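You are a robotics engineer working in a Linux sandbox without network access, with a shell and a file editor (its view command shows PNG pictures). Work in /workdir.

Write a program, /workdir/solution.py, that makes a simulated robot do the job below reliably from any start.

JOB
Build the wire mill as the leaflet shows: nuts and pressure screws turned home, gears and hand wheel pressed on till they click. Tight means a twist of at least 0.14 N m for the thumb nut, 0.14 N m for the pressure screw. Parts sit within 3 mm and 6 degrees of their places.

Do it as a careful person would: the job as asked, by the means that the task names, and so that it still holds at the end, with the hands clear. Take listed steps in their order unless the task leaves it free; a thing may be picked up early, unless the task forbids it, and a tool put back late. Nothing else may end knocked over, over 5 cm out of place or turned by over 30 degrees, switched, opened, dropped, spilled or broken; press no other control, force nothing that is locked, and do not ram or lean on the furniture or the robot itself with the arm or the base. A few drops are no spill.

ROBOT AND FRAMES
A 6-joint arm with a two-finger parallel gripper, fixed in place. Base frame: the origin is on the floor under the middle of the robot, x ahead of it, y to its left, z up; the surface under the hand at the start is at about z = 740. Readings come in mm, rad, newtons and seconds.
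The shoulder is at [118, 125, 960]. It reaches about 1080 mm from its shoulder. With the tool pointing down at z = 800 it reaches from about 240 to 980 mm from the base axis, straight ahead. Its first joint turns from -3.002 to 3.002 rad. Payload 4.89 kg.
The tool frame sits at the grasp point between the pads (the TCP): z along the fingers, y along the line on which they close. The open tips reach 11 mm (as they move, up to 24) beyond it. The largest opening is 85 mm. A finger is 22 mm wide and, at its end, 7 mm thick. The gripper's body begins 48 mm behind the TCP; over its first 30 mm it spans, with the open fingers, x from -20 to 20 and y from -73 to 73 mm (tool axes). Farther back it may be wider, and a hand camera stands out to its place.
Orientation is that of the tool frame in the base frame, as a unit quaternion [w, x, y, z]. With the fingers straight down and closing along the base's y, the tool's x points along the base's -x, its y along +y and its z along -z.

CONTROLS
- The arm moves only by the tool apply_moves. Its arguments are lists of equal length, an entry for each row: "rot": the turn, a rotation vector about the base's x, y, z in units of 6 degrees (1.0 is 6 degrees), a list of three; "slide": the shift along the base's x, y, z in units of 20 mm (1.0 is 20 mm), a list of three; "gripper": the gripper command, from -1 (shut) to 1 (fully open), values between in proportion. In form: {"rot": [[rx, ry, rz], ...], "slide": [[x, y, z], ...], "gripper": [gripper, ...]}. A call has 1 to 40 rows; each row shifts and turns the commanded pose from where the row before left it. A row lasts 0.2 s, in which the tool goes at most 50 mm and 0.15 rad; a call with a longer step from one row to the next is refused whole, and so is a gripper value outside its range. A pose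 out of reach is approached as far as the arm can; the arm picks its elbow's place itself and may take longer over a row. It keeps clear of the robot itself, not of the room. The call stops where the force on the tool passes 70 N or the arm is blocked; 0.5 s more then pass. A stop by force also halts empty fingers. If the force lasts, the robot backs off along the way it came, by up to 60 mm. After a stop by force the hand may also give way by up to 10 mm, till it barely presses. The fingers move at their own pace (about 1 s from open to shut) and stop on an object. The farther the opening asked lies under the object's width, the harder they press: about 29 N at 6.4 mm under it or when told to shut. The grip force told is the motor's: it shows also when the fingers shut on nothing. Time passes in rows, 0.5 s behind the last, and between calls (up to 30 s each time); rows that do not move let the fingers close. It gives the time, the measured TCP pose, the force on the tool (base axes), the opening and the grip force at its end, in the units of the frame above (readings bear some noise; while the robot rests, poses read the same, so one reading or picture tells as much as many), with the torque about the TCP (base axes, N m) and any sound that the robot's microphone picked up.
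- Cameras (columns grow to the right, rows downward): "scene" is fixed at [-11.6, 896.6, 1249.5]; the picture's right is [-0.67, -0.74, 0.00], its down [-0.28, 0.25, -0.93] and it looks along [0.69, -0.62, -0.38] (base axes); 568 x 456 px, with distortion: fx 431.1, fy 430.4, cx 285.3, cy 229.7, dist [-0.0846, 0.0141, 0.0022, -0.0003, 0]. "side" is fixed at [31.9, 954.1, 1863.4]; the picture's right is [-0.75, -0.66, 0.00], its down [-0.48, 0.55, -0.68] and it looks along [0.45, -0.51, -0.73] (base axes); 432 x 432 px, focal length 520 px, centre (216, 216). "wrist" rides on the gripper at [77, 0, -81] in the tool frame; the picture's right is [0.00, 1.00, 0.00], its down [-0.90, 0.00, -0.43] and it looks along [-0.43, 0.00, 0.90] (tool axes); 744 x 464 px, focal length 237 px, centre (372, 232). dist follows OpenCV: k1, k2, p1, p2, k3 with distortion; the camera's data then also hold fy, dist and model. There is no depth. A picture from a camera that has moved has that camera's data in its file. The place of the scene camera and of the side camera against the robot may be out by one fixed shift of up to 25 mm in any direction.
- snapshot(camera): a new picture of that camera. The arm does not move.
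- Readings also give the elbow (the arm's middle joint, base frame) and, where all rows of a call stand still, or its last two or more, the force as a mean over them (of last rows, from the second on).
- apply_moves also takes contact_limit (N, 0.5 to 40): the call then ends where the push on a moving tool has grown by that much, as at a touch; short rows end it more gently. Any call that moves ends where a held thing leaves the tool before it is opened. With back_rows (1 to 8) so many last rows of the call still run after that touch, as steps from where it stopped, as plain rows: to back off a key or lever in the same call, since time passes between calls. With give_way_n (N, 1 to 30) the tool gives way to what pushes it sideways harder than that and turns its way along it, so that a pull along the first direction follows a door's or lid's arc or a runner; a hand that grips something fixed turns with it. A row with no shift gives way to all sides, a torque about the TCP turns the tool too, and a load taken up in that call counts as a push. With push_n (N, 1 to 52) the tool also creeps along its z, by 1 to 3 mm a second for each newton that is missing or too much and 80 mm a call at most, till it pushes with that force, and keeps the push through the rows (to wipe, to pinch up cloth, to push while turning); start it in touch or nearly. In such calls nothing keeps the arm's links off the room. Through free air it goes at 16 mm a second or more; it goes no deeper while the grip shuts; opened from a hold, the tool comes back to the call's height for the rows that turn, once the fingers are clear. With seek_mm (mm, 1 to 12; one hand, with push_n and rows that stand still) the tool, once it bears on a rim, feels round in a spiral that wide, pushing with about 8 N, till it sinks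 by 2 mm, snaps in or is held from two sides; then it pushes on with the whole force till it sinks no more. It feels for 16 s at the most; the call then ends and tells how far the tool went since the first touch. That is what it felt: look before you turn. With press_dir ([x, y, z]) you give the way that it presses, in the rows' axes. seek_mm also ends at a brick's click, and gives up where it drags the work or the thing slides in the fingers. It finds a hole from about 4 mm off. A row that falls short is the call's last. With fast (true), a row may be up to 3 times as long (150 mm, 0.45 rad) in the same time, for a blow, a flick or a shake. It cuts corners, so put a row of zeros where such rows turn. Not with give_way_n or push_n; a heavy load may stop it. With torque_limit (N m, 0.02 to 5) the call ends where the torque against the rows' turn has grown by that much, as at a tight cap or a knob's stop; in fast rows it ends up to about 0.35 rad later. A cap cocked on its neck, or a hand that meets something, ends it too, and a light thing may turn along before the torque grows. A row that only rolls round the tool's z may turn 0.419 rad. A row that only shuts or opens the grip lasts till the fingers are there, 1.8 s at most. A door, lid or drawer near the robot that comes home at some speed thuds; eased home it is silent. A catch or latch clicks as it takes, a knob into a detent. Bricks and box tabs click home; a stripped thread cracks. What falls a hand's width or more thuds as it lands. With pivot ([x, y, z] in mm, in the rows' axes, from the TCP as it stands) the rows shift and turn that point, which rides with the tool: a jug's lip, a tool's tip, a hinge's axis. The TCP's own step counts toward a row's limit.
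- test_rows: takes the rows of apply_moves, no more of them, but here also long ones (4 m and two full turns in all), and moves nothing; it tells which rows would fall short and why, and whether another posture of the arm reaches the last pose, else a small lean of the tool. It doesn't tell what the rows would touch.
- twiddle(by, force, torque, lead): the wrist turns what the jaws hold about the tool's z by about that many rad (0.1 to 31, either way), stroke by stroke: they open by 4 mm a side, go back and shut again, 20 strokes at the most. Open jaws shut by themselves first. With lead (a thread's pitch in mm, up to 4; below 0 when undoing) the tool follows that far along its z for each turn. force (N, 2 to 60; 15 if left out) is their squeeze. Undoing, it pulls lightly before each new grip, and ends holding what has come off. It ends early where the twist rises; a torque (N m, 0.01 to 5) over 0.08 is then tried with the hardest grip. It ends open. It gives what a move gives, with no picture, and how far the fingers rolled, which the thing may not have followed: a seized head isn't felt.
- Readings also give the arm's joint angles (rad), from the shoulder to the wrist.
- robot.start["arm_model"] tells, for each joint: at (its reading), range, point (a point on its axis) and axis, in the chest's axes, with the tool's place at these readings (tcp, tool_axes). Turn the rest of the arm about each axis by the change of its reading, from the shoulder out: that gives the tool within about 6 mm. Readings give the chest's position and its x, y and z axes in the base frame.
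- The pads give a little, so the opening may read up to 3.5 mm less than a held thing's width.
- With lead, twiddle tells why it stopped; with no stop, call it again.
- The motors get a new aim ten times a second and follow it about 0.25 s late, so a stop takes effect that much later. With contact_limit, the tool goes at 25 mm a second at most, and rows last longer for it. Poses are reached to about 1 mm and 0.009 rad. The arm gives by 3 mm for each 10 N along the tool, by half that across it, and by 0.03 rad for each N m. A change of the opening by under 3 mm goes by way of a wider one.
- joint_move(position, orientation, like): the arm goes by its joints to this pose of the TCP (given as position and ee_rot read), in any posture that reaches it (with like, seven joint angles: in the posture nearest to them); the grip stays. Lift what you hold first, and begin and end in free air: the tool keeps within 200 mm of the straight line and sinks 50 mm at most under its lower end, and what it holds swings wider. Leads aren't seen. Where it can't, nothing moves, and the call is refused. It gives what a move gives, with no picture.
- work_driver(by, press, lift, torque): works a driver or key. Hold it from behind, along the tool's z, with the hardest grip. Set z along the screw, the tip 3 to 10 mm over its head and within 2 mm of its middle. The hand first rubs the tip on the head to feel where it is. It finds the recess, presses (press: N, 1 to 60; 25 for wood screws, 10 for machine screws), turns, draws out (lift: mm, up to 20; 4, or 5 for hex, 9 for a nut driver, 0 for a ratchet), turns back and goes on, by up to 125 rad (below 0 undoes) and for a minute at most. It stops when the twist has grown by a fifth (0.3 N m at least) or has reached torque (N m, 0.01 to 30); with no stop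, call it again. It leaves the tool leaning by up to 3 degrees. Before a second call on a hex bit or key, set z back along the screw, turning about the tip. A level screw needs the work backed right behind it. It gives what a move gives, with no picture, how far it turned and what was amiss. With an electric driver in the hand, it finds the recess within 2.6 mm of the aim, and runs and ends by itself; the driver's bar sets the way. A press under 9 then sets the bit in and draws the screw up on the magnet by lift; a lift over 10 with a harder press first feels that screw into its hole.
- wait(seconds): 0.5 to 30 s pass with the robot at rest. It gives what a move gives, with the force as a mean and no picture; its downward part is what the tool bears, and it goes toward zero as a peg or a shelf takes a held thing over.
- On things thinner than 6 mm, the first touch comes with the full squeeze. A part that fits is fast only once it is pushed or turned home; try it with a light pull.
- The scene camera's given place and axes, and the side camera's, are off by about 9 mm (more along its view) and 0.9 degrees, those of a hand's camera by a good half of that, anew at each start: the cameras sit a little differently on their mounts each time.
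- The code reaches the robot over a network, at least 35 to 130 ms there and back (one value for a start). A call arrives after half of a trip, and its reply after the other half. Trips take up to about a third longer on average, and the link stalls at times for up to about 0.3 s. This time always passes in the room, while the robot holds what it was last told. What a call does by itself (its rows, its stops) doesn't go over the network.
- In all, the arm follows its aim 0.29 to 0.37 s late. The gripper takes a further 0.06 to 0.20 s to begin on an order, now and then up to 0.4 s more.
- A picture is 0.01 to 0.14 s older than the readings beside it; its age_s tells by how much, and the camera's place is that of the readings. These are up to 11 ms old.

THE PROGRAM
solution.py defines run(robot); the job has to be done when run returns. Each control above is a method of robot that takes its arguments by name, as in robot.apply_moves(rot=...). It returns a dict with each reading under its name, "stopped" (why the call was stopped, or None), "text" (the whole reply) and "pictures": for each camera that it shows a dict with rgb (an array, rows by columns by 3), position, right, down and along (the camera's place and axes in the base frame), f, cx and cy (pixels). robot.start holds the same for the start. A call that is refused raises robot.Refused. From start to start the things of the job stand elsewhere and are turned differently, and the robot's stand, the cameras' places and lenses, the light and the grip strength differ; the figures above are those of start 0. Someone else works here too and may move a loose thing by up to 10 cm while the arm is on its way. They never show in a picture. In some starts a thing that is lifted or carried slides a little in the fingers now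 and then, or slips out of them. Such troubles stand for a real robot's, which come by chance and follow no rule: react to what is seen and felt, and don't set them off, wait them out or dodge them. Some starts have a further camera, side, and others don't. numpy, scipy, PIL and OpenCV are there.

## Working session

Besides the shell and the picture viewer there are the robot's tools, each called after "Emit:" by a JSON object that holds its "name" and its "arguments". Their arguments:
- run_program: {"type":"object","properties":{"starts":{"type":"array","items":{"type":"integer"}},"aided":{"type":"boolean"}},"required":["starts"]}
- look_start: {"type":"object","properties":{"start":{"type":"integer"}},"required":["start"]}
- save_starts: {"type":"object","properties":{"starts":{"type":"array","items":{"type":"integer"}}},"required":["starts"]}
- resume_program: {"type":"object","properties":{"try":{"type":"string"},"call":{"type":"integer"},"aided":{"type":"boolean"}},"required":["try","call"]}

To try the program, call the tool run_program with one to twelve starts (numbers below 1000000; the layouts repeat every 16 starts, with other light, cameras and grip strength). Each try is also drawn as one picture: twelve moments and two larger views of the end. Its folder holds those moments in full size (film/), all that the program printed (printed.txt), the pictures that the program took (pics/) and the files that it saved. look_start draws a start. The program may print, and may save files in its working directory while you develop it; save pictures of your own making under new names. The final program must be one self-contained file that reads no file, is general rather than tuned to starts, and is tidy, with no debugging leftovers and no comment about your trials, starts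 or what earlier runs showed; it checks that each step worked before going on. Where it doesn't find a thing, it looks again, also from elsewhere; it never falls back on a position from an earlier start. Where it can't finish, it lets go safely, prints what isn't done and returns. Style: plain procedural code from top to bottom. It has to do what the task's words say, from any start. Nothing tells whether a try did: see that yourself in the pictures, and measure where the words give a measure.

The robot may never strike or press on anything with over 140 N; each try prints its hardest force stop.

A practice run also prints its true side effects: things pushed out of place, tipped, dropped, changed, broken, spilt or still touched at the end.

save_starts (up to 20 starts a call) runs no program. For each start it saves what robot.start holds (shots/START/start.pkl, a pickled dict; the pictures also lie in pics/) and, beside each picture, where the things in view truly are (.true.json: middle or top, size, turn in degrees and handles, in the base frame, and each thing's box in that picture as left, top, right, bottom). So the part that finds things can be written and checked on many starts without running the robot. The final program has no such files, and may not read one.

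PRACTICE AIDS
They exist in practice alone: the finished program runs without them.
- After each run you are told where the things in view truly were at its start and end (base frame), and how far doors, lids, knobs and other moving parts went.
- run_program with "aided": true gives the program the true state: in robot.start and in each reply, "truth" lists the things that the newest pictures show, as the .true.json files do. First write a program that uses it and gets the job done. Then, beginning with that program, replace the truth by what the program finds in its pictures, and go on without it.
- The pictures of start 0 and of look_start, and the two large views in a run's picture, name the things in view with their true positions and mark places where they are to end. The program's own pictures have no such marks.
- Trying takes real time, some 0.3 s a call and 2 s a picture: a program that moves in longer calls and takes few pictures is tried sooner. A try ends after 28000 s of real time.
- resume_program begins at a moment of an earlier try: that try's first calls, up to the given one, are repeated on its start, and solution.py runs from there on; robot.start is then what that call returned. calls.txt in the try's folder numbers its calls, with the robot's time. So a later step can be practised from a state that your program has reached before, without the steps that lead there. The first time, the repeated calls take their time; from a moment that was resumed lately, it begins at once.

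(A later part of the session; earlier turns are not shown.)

Emit:
{"name": "run_program", "arguments": {"starts": [40,41,42,43,44,45,46,47,48,49,50,51], "aided": true}}

```text
start 40: the program ran to its end; ended at 1078 s after 533 calls; force stops 0; side effects: none; picture: runs/018_start40/film.png
truly, at the start (base frame, mm): bronze bearing middle [697.0, 601.0, 760.0], turned -79.0 degrees; bronze bearing middle [533.0, 164.0, 760.0], turned -33.0 degrees; red spring block middle [717.0, 499.0, 768.0], turned -62.0 degrees; red spring block middle [613.0, 213.0, 768.0], turned 46.0 degrees; black pressure block middle [647.0, 449.0, 763.0], turned 158.0 degrees; black pressure block middle [490.0, 538.0, 751.0], turned 10.0 degrees; grooved roll middle [576.0, 607.0, 772.0], turned 0.0 degrees; plain roll middle [646.0, 617.0, 772.0], turned 0.0 degrees; top plate middle [761.0, 605.0, 777.0], turned -90.0 degrees; brass pinion middle [617.0, -82.0, 759.0], turned 36.0 degrees; black steel gear middle [571.0, 65.0, 767.0], turned 0.0 degrees; white nylon gear middle [571.0, 5.0, 767.0], turned 0.0 degrees; hand wheel middle [658.0, 113.0, 788.0], turned 180.0 degrees; thumb nut middle [494.0, 353.0, 747.0], turned -86.0 degrees; pressure screw middle [820.0, -16.0, 775.0], turned 14.0 degrees; thumb nut middle [802.0, 690.0, 759.0], turned -105.0 degrees
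truly, at the end (base frame, mm): bronze bearing middle [721.0, 393.0, 794.0], turned -90.0 degrees; bronze bearing middle [721.0, 308.0, 794.0], turned -90.0 degrees; red spring block middle [721.0, 308.0, 819.0], turned -90.0 degrees; red spring block middle [721.0, 393.0, 819.0], turned 90.0 degrees; black pressure block middle [721.0, 308.0, 847.0], turned 90.0 degrees; black pressure block middle [721.0, 393.0, 847.0], turned 90.0 degrees; grooved roll middle [721.0, 333.0, 803.0], turned 0.0 degrees; plain roll middle [721.0, 344.0, 836.0], turned 0.0 degrees; top plate middle [721.0, 350.0, 888.0], turned -90.0 degrees; brass pinion middle [721.0, 350.0, 914.0], turned 90.0 degrees; black steel gear middle [721.0, 289.0, 803.0], turned 0.0 degrees; white nylon gear middle [721.0, 289.0, 836.0], turned 0.0 degrees; hand wheel middle [721.0, 255.0, 803.0], turned 180.0 degrees; thumb nut middle [742.0, 392.0, 880.0], turned -107.0 degrees; pressure screw middle [721.0, 392.0, 882.0], turned -9.0 degrees; thumb nut middle [700.0, 308.0, 880.0], turned -110.0 degrees

start 41: the program ran to its end; ended at 1205 s after 585 calls; force stops 0; side effects: none; picture: runs/018_start41/film.png
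truly, at the start (base frame, mm): bronze bearing middle [532.0, 737.0, 748.0], turned -39.0 degrees; bronze bearing middle [762.0, 454.0, 760.0], turned -56.0 degrees; red spring block middle [698.0, 180.0, 768.0], turned 8.0 degrees; red spring block middle [406.0, 368.0, 757.0], turned 97.0 degrees; black pressure block middle [515.0, 467.0, 763.0], turned -133.0 degrees; black pressure block middle [748.0, 281.0, 763.0], turned 158.0 degrees; grooved roll middle [367.0, 518.0, 772.0], turned 45.0 degrees; plain roll middle [409.0, 575.0, 772.0], turned 45.0 degrees; top plate middle [499.0, 648.0, 777.0], turned -45.0 degrees; brass pinion middle [919.0, 98.0, 753.0], turned -94.0 degrees; black steel gear middle [747.0, 132.0, 767.0], turned 45.0 degrees; white nylon gear middle [789.0, 89.0, 767.0], turned 45.0 degrees; hand wheel middle [774.0, 227.0, 788.0], turned -135.0 degrees; thumb nut middle [645.0, 618.0, 751.0], turned -28.0 degrees; pressure screw middle [833.0, 49.0, 763.0], turned -178.0 degrees; thumb nut middle [431.0, 704.0, 759.0], turned 124.0 degrees
truly, at the end (base frame, mm): bronze bearing middle [621.0, 469.0, 794.0], turned -45.0 degrees; bronze bearing middle [681.0, 410.0, 794.0], turned -45.0 degrees; red spring block middle [621.0, 469.0, 819.0], turned -45.0 degrees; red spring block middle [681.0, 410.0, 819.0], turned 135.0 degrees; black pressure block middle [621.0, 469.0, 847.0], turned -45.0 degrees; black pressure block middle [681.0, 410.0, 847.0], turned 135.0 degrees; grooved roll middle [663.0, 427.0, 803.0], turned 45.0 degrees; plain roll middle [656.0, 435.0, 836.0], turned 46.0 degrees; top plate middle [651.0, 439.0, 888.0], turned -45.0 degrees; brass pinion middle [651.0, 439.0, 914.0], turned 135.0 degrees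; black steel gear middle [695.0, 396.0, 803.0], turned -135.0 degrees; white nylon gear middle [695.0, 396.0, 835.0], turned 46.0 degrees; hand wheel middle [718.0, 373.0, 803.0], turned -135.0 degrees; thumb nut middle [666.0, 395.0, 880.0], turned -28.0 degrees; pressure screw middle [681.0, 410.0, 882.0], turned 124.0 degrees; thumb nut middle [636.0, 484.0, 880.0], turned 127.0 degrees

start 42: the program ran to its end; ended at 1283 s after 614 calls; force stops 0; side effects: none; picture: runs/018_start42/film.png
truly, at the start (base frame, mm): bronze bearing middle [558.0, 281.0, 760.0], turned -157.0 degrees; bronze bearing middle [502.0, 386.0, 751.0], turned 157.0 degrees; red spring block middle [760.0, 457.0, 768.0], turned -38.0 degrees; red spring block middle [505.0, 453.0, 756.0], turned -123.0 degrees; black pressure block middle [638.0, 446.0, 763.0], turned -97.0 degrees; black pressure block middle [781.0, 255.0, 763.0], turned -85.0 degrees; grooved roll middle [576.0, 607.0, 772.0], turned 0.0 degrees; plain roll middle [646.0, 617.0, 772.0], turned 0.0 degrees; top plate middle [805.0, 644.0, 777.0], turned 72.0 degrees; brass pinion middle [516.0, -50.0, 759.0], turned -67.0 degrees; black steel gear middle [571.0, 65.0, 767.0], turned 0.0 degrees; white nylon gear middle [571.0, 5.0, 767.0], turned 0.0 degrees; hand wheel middle [658.0, 113.0, 788.0], turned 180.0 degrees; thumb nut middle [512.0, 657.0, 751.0], turned 91.0 degrees; pressure screw middle [847.0, -37.0, 763.0], turned 10.0 degrees; thumb nut middle [763.0, 548.0, 759.0], turned 95.0 degrees
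truly, at the end (base frame, mm): bronze bearing middle [717.0, 394.0, 794.0], turned -88.0 degrees; bronze bearing middle [721.0, 309.0, 794.0], turned -87.0 degrees; red spring block middle [721.0, 309.0, 819.0], turned -88.0 degrees; red spring block middle [717.0, 394.0, 819.0], turned -88.0 degrees; black pressure block middle [717.0, 394.0, 847.0], turned -88.0 degrees; black pressure block middle [721.0, 310.0, 847.0], turned -87.0 degrees; grooved roll middle [720.0, 334.0, 803.0], turned 3.0 degrees; plain roll middle [719.0, 345.0, 836.0], turned 2.0 degrees; top plate middle [720.0, 352.0, 888.0], turned 92.0 degrees; brass pinion middle [719.0, 352.0, 914.0], turned -90.0 degrees; black steel gear middle [722.0, 290.0, 803.0], turned 3.0 degrees; white nylon gear middle [722.0, 290.0, 836.0], turned 3.0 degrees; hand wheel middle [723.0, 257.0, 803.0], turned -179.0 degrees; thumb nut middle [700.0, 308.0, 880.0], turned 17.0 degrees; pressure screw middle [718.0, 394.0, 882.0], turned 4.0 degrees; thumb nut middle [738.0, 394.0, 880.0], turned 82.0 degrees

start 43: the program ran to its end; ended at 2201 s after 1097 calls; force stops 0; side effects: mill gear0 on the floor; mill gear1 on the floor; picture: runs/018_start43/film.png
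truly, at the start (base frame, mm): bronze bearing middle [565.0, 338.0, 756.0], turned 145.0 degrees; bronze bearing middle [868.0, 392.0, 760.0], turned 15.0 degrees; red spring block middle [857.0, 462.0, 768.0], turned 62.0 degrees; red spring block middle [860.0, 339.0, 768.0], turned -176.0 degrees; black pressure block middle [569.0, 444.0, 761.0], turned 129.0 degrees; black pressure block middle [765.0, 465.0, 763.0], turned 43.0 degrees; grooved roll middle [626.0, 607.0, 772.0], turned 0.0 degrees; plain roll middle [696.0, 618.0, 772.0], turned 0.0 degrees; top plate middle [837.0, 667.0, 777.0], turned 134.0 degrees; brass pinion middle [667.0, -72.0, 759.0], turned -177.0 degrees; black steel gear middle [621.0, 65.0, 767.0], turned 0.0 degrees; white nylon gear middle [621.0, 5.0, 767.0], turned 0.0 degrees; hand wheel middle [708.0, 114.0, 788.0], turned 180.0 degrees; thumb nut middle [679.0, 314.0, 759.0], turned 41.0 degrees; pressure screw middle [764.0, 236.0, 775.0], turned 119.0 degrees; thumb nut middle [620.0, 341.0, 759.0], turned -68.0 degrees
truly, at the end (base frame, mm): bronze bearing middle [770.0, 392.0, 794.0], turned 90.0 degrees; bronze bearing middle [770.0, 309.0, 794.0], turned 90.0 degrees; red spring block middle [771.0, 308.0, 819.0], turned 90.0 degrees; red spring block middle [771.0, 393.0, 819.0], turned -90.0 degrees; black pressure block middle [771.0, 308.0, 847.0], turned 90.0 degrees; black pressure block middle [764.0, 461.0, 763.0], turned 43.0 degrees; grooved roll middle [770.0, 333.0, 803.0], turned 0.0 degrees; plain roll middle [771.0, 359.0, 836.0], turned 180.0 degrees; top plate middle [770.0, 350.0, 888.0], turned 90.0 degrees; brass pinion middle [667.0, -72.0, 759.0], turned -177.0 degrees; black steel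 gear middle [280.0, -206.0, 16.0], turned 94.0 degrees; white nylon gear middle [155.0, 210.0, 16.0], turned 180.0 degrees; hand wheel middle [708.0, 114.0, 788.0], turned 180.0 degrees; thumb nut middle [750.0, 308.0, 880.0], turned -70.0 degrees; pressure screw middle [813.0, 159.0, 775.0], turned 12.0 degrees; thumb nut middle [792.0, 392.0, 880.0], turned -76.0 degrees
F white gear
Stopped: time cap. Not done: black gear, hand wheel, pressure screw, pressure screw, pinion.
er=gripper[rows], **options))
                   ~~~~~~~~~~~~~~~~~~~^^^^^^^^^^^^^^^^^^^^^^^^^^^^^^^^^^^^^^^^^^^^^^^^^^^^^^^^^^^^^^^^^^^^
  File "solution.py", line 2086, in call
    if _D.time>CAP: raise SystemError('time cap')
                    ^^^^^^^^^^^^^^^^^^^^^^^^^^^^^
SystemError: time cap

start 44: the program ran to its end; ended at 1335 s after 655 calls; force stops 0; side effects: none; picture: runs/018_start44/film.png
truly, at the start (base frame, mm): bronze bearing middle [1087.0, -112.0, 754.0], turned -165.0 degrees; bronze bearing middle [816.0, 97.0, 754.0], turned -70.0 degrees; red spring block middle [825.0, -13.0, 768.0], turned -59.0 degrees; red spring block middle [504.0, -210.0, 756.0], turned 60.0 degrees; black pressure block middle [950.0, -48.0, 763.0], turned 98.0 degrees; black pressure block middle [887.0, -273.0, 763.0], turned 9.0 degrees; grooved roll middle [907.0, 93.0, 772.0], turned -45.0 degrees; plain roll middle [964.0, 51.0, 772.0], turned -45.0 degrees; top plate middle [1071.0, -23.0, 777.0], turned -129.0 degrees; brass pinion middle [488.0, -437.0, 759.0], turned 98.0 degrees; black steel gear middle [520.0, -287.0, 767.0], turned -45.0 degrees; white nylon gear middle [478.0, -330.0, 767.0], turned -45.0 degrees; hand wheel middle [616.0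, -314.0, 788.0], turned 135.0 degrees; thumb nut middle [799.0, -89.0, 759.0], turned -86.0 degrees; pressure screw middle [439.0, -281.0, 763.0], turned 143.0 degrees; thumb nut middle [855.0, -64.0, 759.0], turned 98.0 degrees
truly, at the end (base frame, mm): bronze bearing middle [797.0, -221.0, 794.0], turned -135.0 degrees; bronze bearing middle [857.0, -161.0, 794.0], turned -135.0 degrees; red spring block middle [857.0, -161.0, 819.0], turned -135.0 degrees; red spring block middle [798.0, -221.0, 819.0], turned 45.0 degrees; black pressure block middle [857.0, -161.0, 847.0], turned 45.0 degrees; black pressure block middle [798.0, -221.0, 847.0], turned 45.0 degrees; grooved roll middle [815.0, -203.0, 803.0], turned -45.0 degrees; plain roll middle [823.0, -196.0, 836.0], turned 135.0 degrees; top plate middle [828.0, -191.0, 888.0], turned -135.0 degrees; brass pinion middle [828.0, -191.0, 914.0], turned 45.0 degrees; black steel gear middle [784.0, -234.0, 803.0], turned -45.0 degrees; white nylon gear middle [784.0, -235.0, 835.0], turned 134.0 degrees; hand wheel middle [760.0, -258.0, 803.0], turned 134.0 degrees; thumb nut middle [872.0, -177.0, 880.0], turned -94.0 degrees; pressure screw middle [799.0, -221.0, 882.0], turned 143.0 degrees; thumb nut middle [783.0, -206.0, 880.0], turned 87.0 degrees

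start 45: the program ran to its end; ended at 1450 s after 698 calls; force stops 0; side effects: none; picture: runs/018_start45/film.png
truly, at the start (base frame, mm): bronze bearing middle [594.0, 761.0, 760.0], turned -4.0 degrees; bronze bearing middle [399.0, 560.0, 748.0], turned -133.0 degrees; red spring block middle [389.0, 745.0, 756.0], turned -1.0 degrees; red spring block middle [584.0, 272.0, 768.0], turned 161.0 degrees; black pressure block middle [485.0, 249.0, 763.0], turned -20.0 degrees; black pressure block middle [713.0, 267.0, 763.0], turned -149.0 degrees; grooved roll middle [476.0, 707.0, 772.0], turned 0.0 degrees; plain roll middle [546.0, 717.0, 772.0], turned 0.0 degrees; top plate middle [717.0, 746.0, 777.0], turned -159.0 degrees; brass pinion middle [432.0, 265.0, 771.0], turned 160.0 degrees; black steel gear middle [471.0, 165.0, 767.0], turned 0.0 degrees; white nylon gear middle [471.0, 105.0, 767.0], turned 0.0 degrees; hand wheel middle [558.0, 213.0, 788.0], turned 180.0 degrees; thumb nut middle [400.0, 444.0, 747.0], turned 140.0 degrees; pressure screw middle [767.0, 79.0, 763.0], turned 115.0 degrees; thumb nut middle [662.0, 659.0, 759.0], turned -139.0 degrees
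truly, at the end (base frame, mm): bronze bearing middle [620.0, 408.0, 794.0], turned 90.0 degrees; bronze bearing middle [621.0, 492.0, 794.0], turned -90.0 degrees; red spring block middle [621.0, 492.0, 819.0], turned -90.0 degrees; red spring block middle [621.0, 408.0, 819.0], turned 90.0 degrees; black pressure block middle [621.0, 408.0, 847.0], turned -90.0 degrees; black pressure block middle [621.0, 492.0, 847.0], turned -90.0 degrees; grooved roll middle [621.0, 433.0, 803.0], turned 0.0 degrees; plain roll middle [621.0, 443.0, 836.0], turned 180.0 degrees; top plate middle [621.0, 451.0, 888.0], turned -90.0 degrees; brass pinion middle [621.0, 451.0, 914.0], turned 90.0 degrees; black steel gear middle [621.0, 389.0, 803.0], turned 0.0 degrees; white nylon gear middle [621.0, 389.0, 836.0], turned 0.0 degrees; hand wheel middle [621.0, 355.0, 803.0], turned 180.0 degrees; thumb nut middle [642.0, 492.0, 880.0], turned 134.0 degrees; pressure screw middle [622.0, 493.0, 882.0], turned 68.0 degrees; thumb nut middle [600.0, 408.0, 880.0], turned -148.0 degrees

start 46: the program ran to its end; ended at 1828 s after 931 calls; force stops 0; side effects: none; picture: runs/018_start46/film.png
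truly, at the start (base frame, mm): bronze bearing middle [640.0, 249.0, 760.0], turned -134.0 degrees; bronze bearing middle [620.0, 43.0, 760.0], turned -8.0 degrees; red spring block middle [774.0, 539.0, 768.0], turned 142.0 degrees; red spring block middle [709.0, 236.0, 768.0], turned 79.0 degrees; black pressure block middle [483.0, 228.0, 763.0], turned -178.0 degrees; black pressure block middle [773.0, 180.0, 763.0], turned 119.0 degrees; grooved roll middle [526.0, 607.0, 772.0], turned 0.0 degrees; plain roll middle [596.0, 618.0, 772.0], turned 0.0 degrees; top plate middle [692.0, 639.0, 777.0], turned 61.0 degrees; brass pinion middle [450.0, 144.0, 759.0], turned -166.0 degrees; black steel gear middle [521.0, 65.0, 767.0], turned 0.0 degrees; white nylon gear middle [521.0, 5.0, 767.0], turned 0.0 degrees; hand wheel middle [608.0, 114.0, 788.0], turned 180.0 degrees; thumb nut middle [589.0, 502.0, 759.0], turned 80.0 degrees; pressure screw middle [537.0, 336.0, 775.0], turned -178.0 degrees; thumb nut middle [580.0, 226.0, 759.0], turned 105.0 degrees
truly, at the end (base frame, mm): bronze bearing middle [671.0, 308.0, 794.0], turned -90.0 degrees; bronze bearing middle [672.0, 393.0, 794.0], turned -90.0 degrees; red spring block middle [672.0, 393.0, 819.0], turned 90.0 degrees; red spring block middle [671.0, 308.0, 819.0], turned 90.0 degrees; black pressure block middle [671.0, 308.0, 847.0], turned -91.0 degrees; black pressure block middle [672.0, 393.0, 847.0], turned 90.0 degrees; grooved roll middle [672.0, 369.0, 803.0], turned 180.0 degrees; plain roll middle [671.0, 344.0, 836.0], turned 180.0 degrees; top plate middle [670.0, 350.0, 888.0], turned 90.0 degrees; brass pinion middle [671.0, 350.0, 914.0], turned 90.0 degrees; black steel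 gear middle [676.0, 288.0, 780.0], turned -13.0 degrees; white nylon gear middle [671.0, 289.0, 836.0], turned 0.0 degrees; hand wheel middle [670.0, 258.0, 787.0], turned 180.0 degrees; thumb nut middle [650.0, 308.0, 880.0], turned -157.0 degrees; pressure screw middle [671.0, 392.0, 882.0], turned 173.0 degrees; thumb nut middle [692.0, 392.0, 880.0], turned 98.0 degrees
F black gear
F hand wheel

start 47: the program ran to its end; ended at 2203 s after 1147 calls; force stops 0; side effects: mill gear1 on the floor; picture: runs/018_start47/film.png
truly, at the start (base frame, mm): bronze bearing middle [668.0, 591.0, 760.0], turned -155.0 degrees; bronze bearing middle [753.0, 552.0, 760.0], turned -101.0 degrees; red spring block middle [638.0, 845.0, 751.0], turned 117.0 degrees; red spring block middle [792.0, 281.0, 768.0], turned -90.0 degrees; black pressure block middle [587.0, 221.0, 763.0], turned 55.0 degrees; black pressure block middle [720.0, 149.0, 763.0], turned 110.0 degrees; grooved roll middle [576.0, 707.0, 772.0], turned 0.0 degrees; plain roll middle [646.0, 718.0, 772.0], turned 0.0 degrees; top plate middle [733.0, 744.0, 777.0], turned -54.0 degrees; brass pinion middle [825.0, 38.0, 753.0], turned -34.0 degrees; black steel gear middle [571.0, 165.0, 767.0], turned 0.0 degrees; white nylon gear middle [571.0, 105.0, 767.0], turned 0.0 degrees; hand wheel middle [658.0, 214.0, 788.0], turned 180.0 degrees; thumb nut middle [635.0, 455.0, 759.0], turned -35.0 degrees; pressure screw middle [517.0, 228.0, 763.0], turned 69.0 degrees; thumb nut middle [647.0, 289.0, 759.0], turned 8.0 degrees
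truly, at the end (base frame, mm): bronze bearing middle [720.0, 493.0, 794.0], turned -90.0 degrees; bronze bearing middle [720.0, 409.0, 794.0], turned -90.0 degrees; red spring block middle [721.0, 408.0, 819.0], turned -90.0 degrees; red spring block middle [720.0, 493.0, 819.0], turned -90.0 degrees; black pressure block middle [721.0, 409.0, 847.0], turned 90.0 degrees; black pressure block middle [721.0, 493.0, 847.0], turned 90.0 degrees; grooved roll middle [720.0, 433.0, 803.0], turned 0.0 degrees; plain roll middle [721.0, 443.0, 836.0], turned 1.0 degrees; top plate middle [721.0, 451.0, 888.0], turned -90.0 degrees; brass pinion middle [825.0, 38.0, 753.0], turned -34.0 degrees; black steel gear middle [571.0, 165.0, 767.0], turned 0.0 degrees; white nylon gear middle [218.0, -106.0, 7.0], turned -176.0 degrees; hand wheel middle [657.0, 214.0, 788.0], turned 180.0 degrees; thumb nut middle [700.0, 408.0, 880.0], turned -43.0 degrees; pressure screw middle [517.0, 228.0, 763.0], turned 69.0 degrees; thumb nut middle [742.0, 492.0, 880.0], turned -95.0 degrees
Stopped: time cap. Not done: white gear, black gear, hand wheel, pressure screw, pressure screw, pinion.
er=gripper[rows], **options))
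                   ~~~~~~~~~~~~~~~~~~~^^^^^^^^^^^^^^^^^^^^^^^^^^^^^^^^^^^^^^^^^^^^^^^^^^^^^^^^^^^^^^^^^^^^
  File "solution.py", line 2086, in call
    if _D.time>CAP: raise SystemError('time cap')
                    ^^^^^^^^^^^^^^^^^^^^^^^^^^^^^
SystemError: time cap

start 48: the program ran to its end; ended at 1414 s after 721 calls; force stops 0; side effects: none; picture: runs/018_start48/film.png
truly, at the start (base frame, mm): bronze bearing middle [564.0, 223.0, 756.0], turned 124.0 degrees; bronze bearing middle [883.0, 219.0, 757.0], turned -81.0 degrees; red spring block middle [688.0, 196.0, 768.0], turned -138.0 degrees; red spring block middle [784.0, -50.0, 756.0], turned -91.0 degrees; black pressure block middle [745.0, 216.0, 763.0], turned -60.0 degrees; black pressure block middle [890.0, 93.0, 758.0], turned 96.0 degrees; grooved roll middle [626.0, 607.0, 772.0], turned 0.0 degrees; plain roll middle [696.0, 618.0, 772.0], turned 0.0 degrees; top plate middle [833.0, 680.0, 777.0], turned 131.0 degrees; brass pinion middle [599.0, -51.0, 759.0], turned -137.0 degrees; black steel gear middle [621.0, 65.0, 767.0], turned 0.0 degrees; white nylon gear middle [621.0, 5.0, 767.0], turned 0.0 degrees; hand wheel middle [708.0, 113.0, 788.0], turned 180.0 degrees; thumb nut middle [677.0, 423.0, 759.0], turned 119.0 degrees; pressure screw middle [854.0, 153.0, 775.0], turned 122.0 degrees; thumb nut middle [563.0, 359.0, 751.0], turned -90.0 degrees
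truly, at the end (base frame, mm): bronze bearing middle [771.0, 392.0, 794.0], turned 90.0 degrees; bronze bearing middle [771.0, 308.0, 794.0], turned -91.0 degrees; red spring block middle [771.0, 392.0, 819.0], turned -90.0 degrees; red spring block middle [771.0, 308.0, 819.0], turned -90.0 degrees; black pressure block middle [771.0, 392.0, 847.0], turned -90.0 degrees; black pressure block middle [771.0, 308.0, 847.0], turned 90.0 degrees; grooved roll middle [771.0, 333.0, 803.0], turned 0.0 degrees; plain roll middle [771.0, 343.0, 836.0], turned 180.0 degrees; top plate middle [771.0, 350.0, 888.0], turned 90.0 degrees; brass pinion middle [771.0, 350.0, 914.0], turned -90.0 degrees; black steel gear middle [771.0, 289.0, 803.0], turned 0.0 degrees; white nylon gear middle [771.0, 289.0, 836.0], turned 180.0 degrees; hand wheel middle [771.0, 255.0, 803.0], turned 179.0 degrees; thumb nut middle [750.0, 308.0, 880.0], turned -16.0 degrees; pressure screw middle [771.0, 308.0, 882.0], turned 42.0 degrees; thumb nut middle [792.0, 392.0, 880.0], turned 14.0 degrees

start 49: the program ran to its end; ended at 1300 s after 639 calls; force stops 0; side effects: none; picture: runs/018_start49/film.png
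truly, at the start (base frame, mm): bronze bearing middle [628.0, 355.0, 760.0], turned -127.0 degrees; bronze bearing middle [521.0, 416.0, 759.0], turned 116.0 degrees; red spring block middle [500.0, 239.0, 756.0], turned 124.0 degrees; red spring block middle [778.0, 251.0, 768.0], turned 115.0 degrees; black pressure block middle [600.0, 297.0, 763.0], turned -11.0 degrees; black pressure block middle [661.0, 243.0, 763.0], turned 76.0 degrees; grooved roll middle [576.0, 657.0, 772.0], turned 0.0 degrees; plain roll middle [646.0, 667.0, 772.0], turned 0.0 degrees; top plate middle [745.0, 710.0, 777.0], turned -126.0 degrees; brass pinion middle [722.0, 52.0, 771.0], turned -32.0 degrees; black steel gear middle [571.0, 115.0, 767.0], turned 0.0 degrees; white nylon gear middle [571.0, 55.0, 767.0], turned 0.0 degrees; hand wheel middle [658.0, 163.0, 788.0], turned 180.0 degrees; thumb nut middle [498.0, 627.0, 747.0], turned 60.0 degrees; pressure screw middle [817.0, 153.0, 775.0], turned 99.0 degrees; thumb nut middle [806.0, 340.0, 759.0], turned 82.0 degrees
truly, at the end (base frame, mm): bronze bearing middle [721.0, 443.0, 794.0], turned -90.0 degrees; bronze bearing middle [721.0, 358.0, 794.0], turned -90.0 degrees; red spring block middle [720.0, 443.0, 819.0], turned 90.0 degrees; red spring block middle [721.0, 358.0, 819.0], turned 91.0 degrees; black pressure block middle [721.0, 443.0, 847.0], turned -90.0 degrees; black pressure block middle [628.0, 299.0, 763.0], turned -17.0 degrees; grooved roll middle [721.0, 383.0, 803.0], turned 0.0 degrees; plain roll middle [721.0, 393.0, 836.0], turned 0.0 degrees; top plate middle [721.0, 401.0, 888.0], turned -90.0 degrees; brass pinion middle [721.0, 400.0, 914.0], turned -90.0 degrees; black steel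 gear middle [721.0, 339.0, 803.0], turned 0.0 degrees; white nylon gear middle [721.0, 339.0, 836.0], turned 0.0 degrees; hand wheel middle [721.0, 305.0, 803.0], turned 180.0 degrees; thumb nut middle [742.0, 442.0, 880.0], turned 52.0 degrees; pressure screw middle [721.0, 359.0, 882.0], turned -36.0 degrees; thumb nut middle [700.0, 358.0, 880.0], turned 81.0 degrees

start 50: the program ran to its end; ended at 621 s after 310 calls; force stops 0; side effects: none; picture: runs/018_start50/film.png
truly, at the start (base frame, mm): bronze bearing middle [451.0, 511.0, 748.0], turned -162.0 degrees; bronze bearing middle [735.0, 176.0, 760.0], turned -74.0 degrees; red spring block middle [598.0, 199.0, 768.0], turned -125.0 degrees; red spring block middle [686.0, -72.0, 756.0], turned 177.0 degrees; black pressure block middle [455.0, 79.0, 751.0], turned -36.0 degrees; black pressure block middle [657.0, 246.0, 763.0], turned -56.0 degrees; grooved roll middle [526.0, 607.0, 772.0], turned 0.0 degrees; plain roll middle [596.0, 617.0, 772.0], turned 0.0 degrees; top plate middle [733.0, 615.0, 777.0], turned -131.0 degrees; brass pinion middle [493.0, 201.0, 771.0], turned 169.0 degrees; black steel gear middle [521.0, 65.0, 767.0], turned 0.0 degrees; white nylon gear middle [521.0, 5.0, 767.0], turned 0.0 degrees; hand wheel middle [608.0, 113.0, 788.0], turned 180.0 degrees; thumb nut middle [584.0, 402.0, 759.0], turned -115.0 degrees; pressure screw middle [763.0, 4.0, 775.0], turned -53.0 degrees; thumb nut middle [735.0, 509.0, 759.0], turned 71.0 degrees
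truly, at the end (base frame, mm): bronze bearing middle [671.0, 308.0, 794.0], turned -90.0 degrees; bronze bearing middle [671.0, 392.0, 794.0], turned -90.0 degrees; red spring block middle [671.0, 308.0, 819.0], turned -90.0 degrees; red spring block middle [671.0, 393.0, 819.0], turned 90.0 degrees; black pressure block middle [671.0, 308.0, 847.0], turned -90.0 degrees; black pressure block middle [667.0, 375.0, 862.0], turned -137.0 degrees; grooved roll middle [671.0, 332.0, 803.0], turned 180.0 degrees; plain roll middle [672.0, 344.0, 836.0], turned 0.0 degrees; top plate middle [708.0, 545.0, 784.0], turned -119.0 degrees; brass pinion middle [493.0, 201.0, 771.0], turned 169.0 degrees; black steel gear middle [521.0, 65.0, 767.0], turned 0.0 degrees; white nylon gear middle [521.0, 5.0, 767.0], turned 0.0 degrees; hand wheel middle [608.0, 114.0, 788.0], turned 180.0 degrees; thumb nut middle [584.0, 402.0, 759.0], turned -114.0 degrees; pressure screw middle [763.0, 4.0, 775.0], turned -53.0 degrees; thumb nut middle [735.0, 509.0, 760.0], turned 71.0 degrees
F top plate
Stopped: the arm did not get through: out of reach. Not done: top plate, thumb nut, thumb nut, white gear, black gear, hand wheel, pressure screw, pressure screw, pinion.
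Could not put the part back: the arm did not get through: out of reach.

start 51: the program ran to its end; ended at 1682 s after 971 calls; force stops 0; side effects: none; picture: runs/018_start51/film.png
truly, at the start (base frame, mm): bronze bearing middle [502.0, 501.0, 748.0], turned 131.0 degrees; bronze bearing middle [502.0, 452.0, 748.0], turned -99.0 degrees; red spring block middle [757.0, 567.0, 768.0], turned -121.0 degrees; red spring block middle [729.0, 166.0, 768.0], turned 80.0 degrees; black pressure block middle [509.0, 283.0, 758.0], turned 79.0 degrees; black pressure block middle [543.0, 145.0, 763.0], turned 154.0 degrees; grooved roll middle [576.0, 607.0, 772.0], turned 0.0 degrees; plain roll middle [646.0, 618.0, 772.0], turned 0.0 degrees; top plate middle [772.0, 702.0, 777.0], turned 57.0 degrees; brass pinion middle [819.0, -49.0, 759.0], turned 102.0 degrees; black steel gear middle [571.0, 65.0, 767.0], turned 0.0 degrees; white nylon gear middle [571.0, 5.0, 767.0], turned 0.0 degrees; hand wheel middle [658.0, 113.0, 788.0], turned 180.0 degrees; thumb nut middle [504.0, 399.0, 747.0], turned 177.0 degrees; pressure screw middle [613.0, 350.0, 775.0], turned 49.0 degrees; thumb nut middle [655.0, 227.0, 759.0], turned -12.0 degrees
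truly, at the end (base frame, mm): bronze bearing middle [715.0, 357.0, 794.0], turned 93.0 degrees; bronze bearing middle [711.0, 440.0, 794.0], turned -87.0 degrees; red spring block middle [711.0, 440.0, 819.0], turned -87.0 degrees; red spring block middle [715.0, 356.0, 819.0], turned 93.0 degrees; black pressure block middle [715.0, 356.0, 847.0], turned 93.0 degrees; black pressure block middle [711.0, 440.0, 847.0], turned 93.0 degrees; grooved roll middle [714.0, 381.0, 803.0], turned 3.0 degrees; plain roll middle [713.0, 390.0, 836.0], turned 3.0 degrees; top plate middle [713.0, 398.0, 888.0], turned 92.0 degrees; brass pinion middle [819.0, -49.0, 759.0], turned 102.0 degrees; black steel gear middle [716.0, 337.0, 803.0], turned 3.0 degrees; white nylon gear middle [716.0, 336.0, 836.0], turned 3.0 degrees; hand wheel middle [718.0, 303.0, 803.0], turned -178.0 degrees; thumb nut middle [675.0, 370.0, 771.0], turned -44.0 degrees; pressure screw middle [613.0, 350.0, 775.0], turned 49.0 degrees; thumb nut middle [732.0, 441.0, 880.0], turned -12.0 degrees
F thumb nut
F pressure screw
Stopped: the arm did not get through: out of reach. Not done: pressure screw, pressure screw, pinion.
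Could not put the part back: the arm did not get through: out of reach.
```

```bash
cd /workdir; ls; ls src tmp | head -150; wc -l src/*
```

```text
__pycache__
ba.py
build.py
collect.py
dev.py
devlog.py
ed.py
geo.py
lg.py
mdl.py
mont.py
pics
pr.sh
runs
shots
solution.py
src
start0
tmp
xl2.py
xlib.py
src:
0_head.py
a_arm.py
b_shapes.py
c_sight.py
d_find.py
e_parts.py
f_survey.py
g_plan.py
h_steps.py
i_look.py
j_work.py

tmp:
a.png
a.txt
b.png
b.txt
cal.pkl
cal2.npy
closeups.py
drop.py
e1.py
f1.py
f2.py
found.pkl
found_a.pkl
found_b.pkl
hand.py
hand2.py
ims.pkl
keep.py
leaf.py
leaf0.png
leaf1.png
leaf2.png
m.png
o1
o1.txt
o2
o2.txt
parts.py
poses.pkl
src_v015
src_v017
t1.py
t10.py
t11.py
t12.py
t13.py
t14.py
t15.py
t16.py
t17.py
t18.py
t19.py
t2.py
t20.py
t21.py
t22.py
t23.py
t24.py
t25.py
t3.py
t30.py
t31.py
t32.py
t33.py
t34.py
t35.py
t36.py
t37.py
t4.py
t40.py
t41.py
t42.py
t43.py
t44.py
t45.py
t46.py
t47.py
t48.py
t5.py
t6.py
t7.py
t8.py
t9.py
   11 src/0_head.py
  163 src/a_arm.py
  226 src/b_shapes.py
  286 src/c_sight.py
   41 src/d_find.py
  247 src/e_parts.py
  190 src/f_survey.py
  251 src/g_plan.py
   28 src/h_steps.py
  267 src/i_look.py
  348 src/j_work.py
 2058 total
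```

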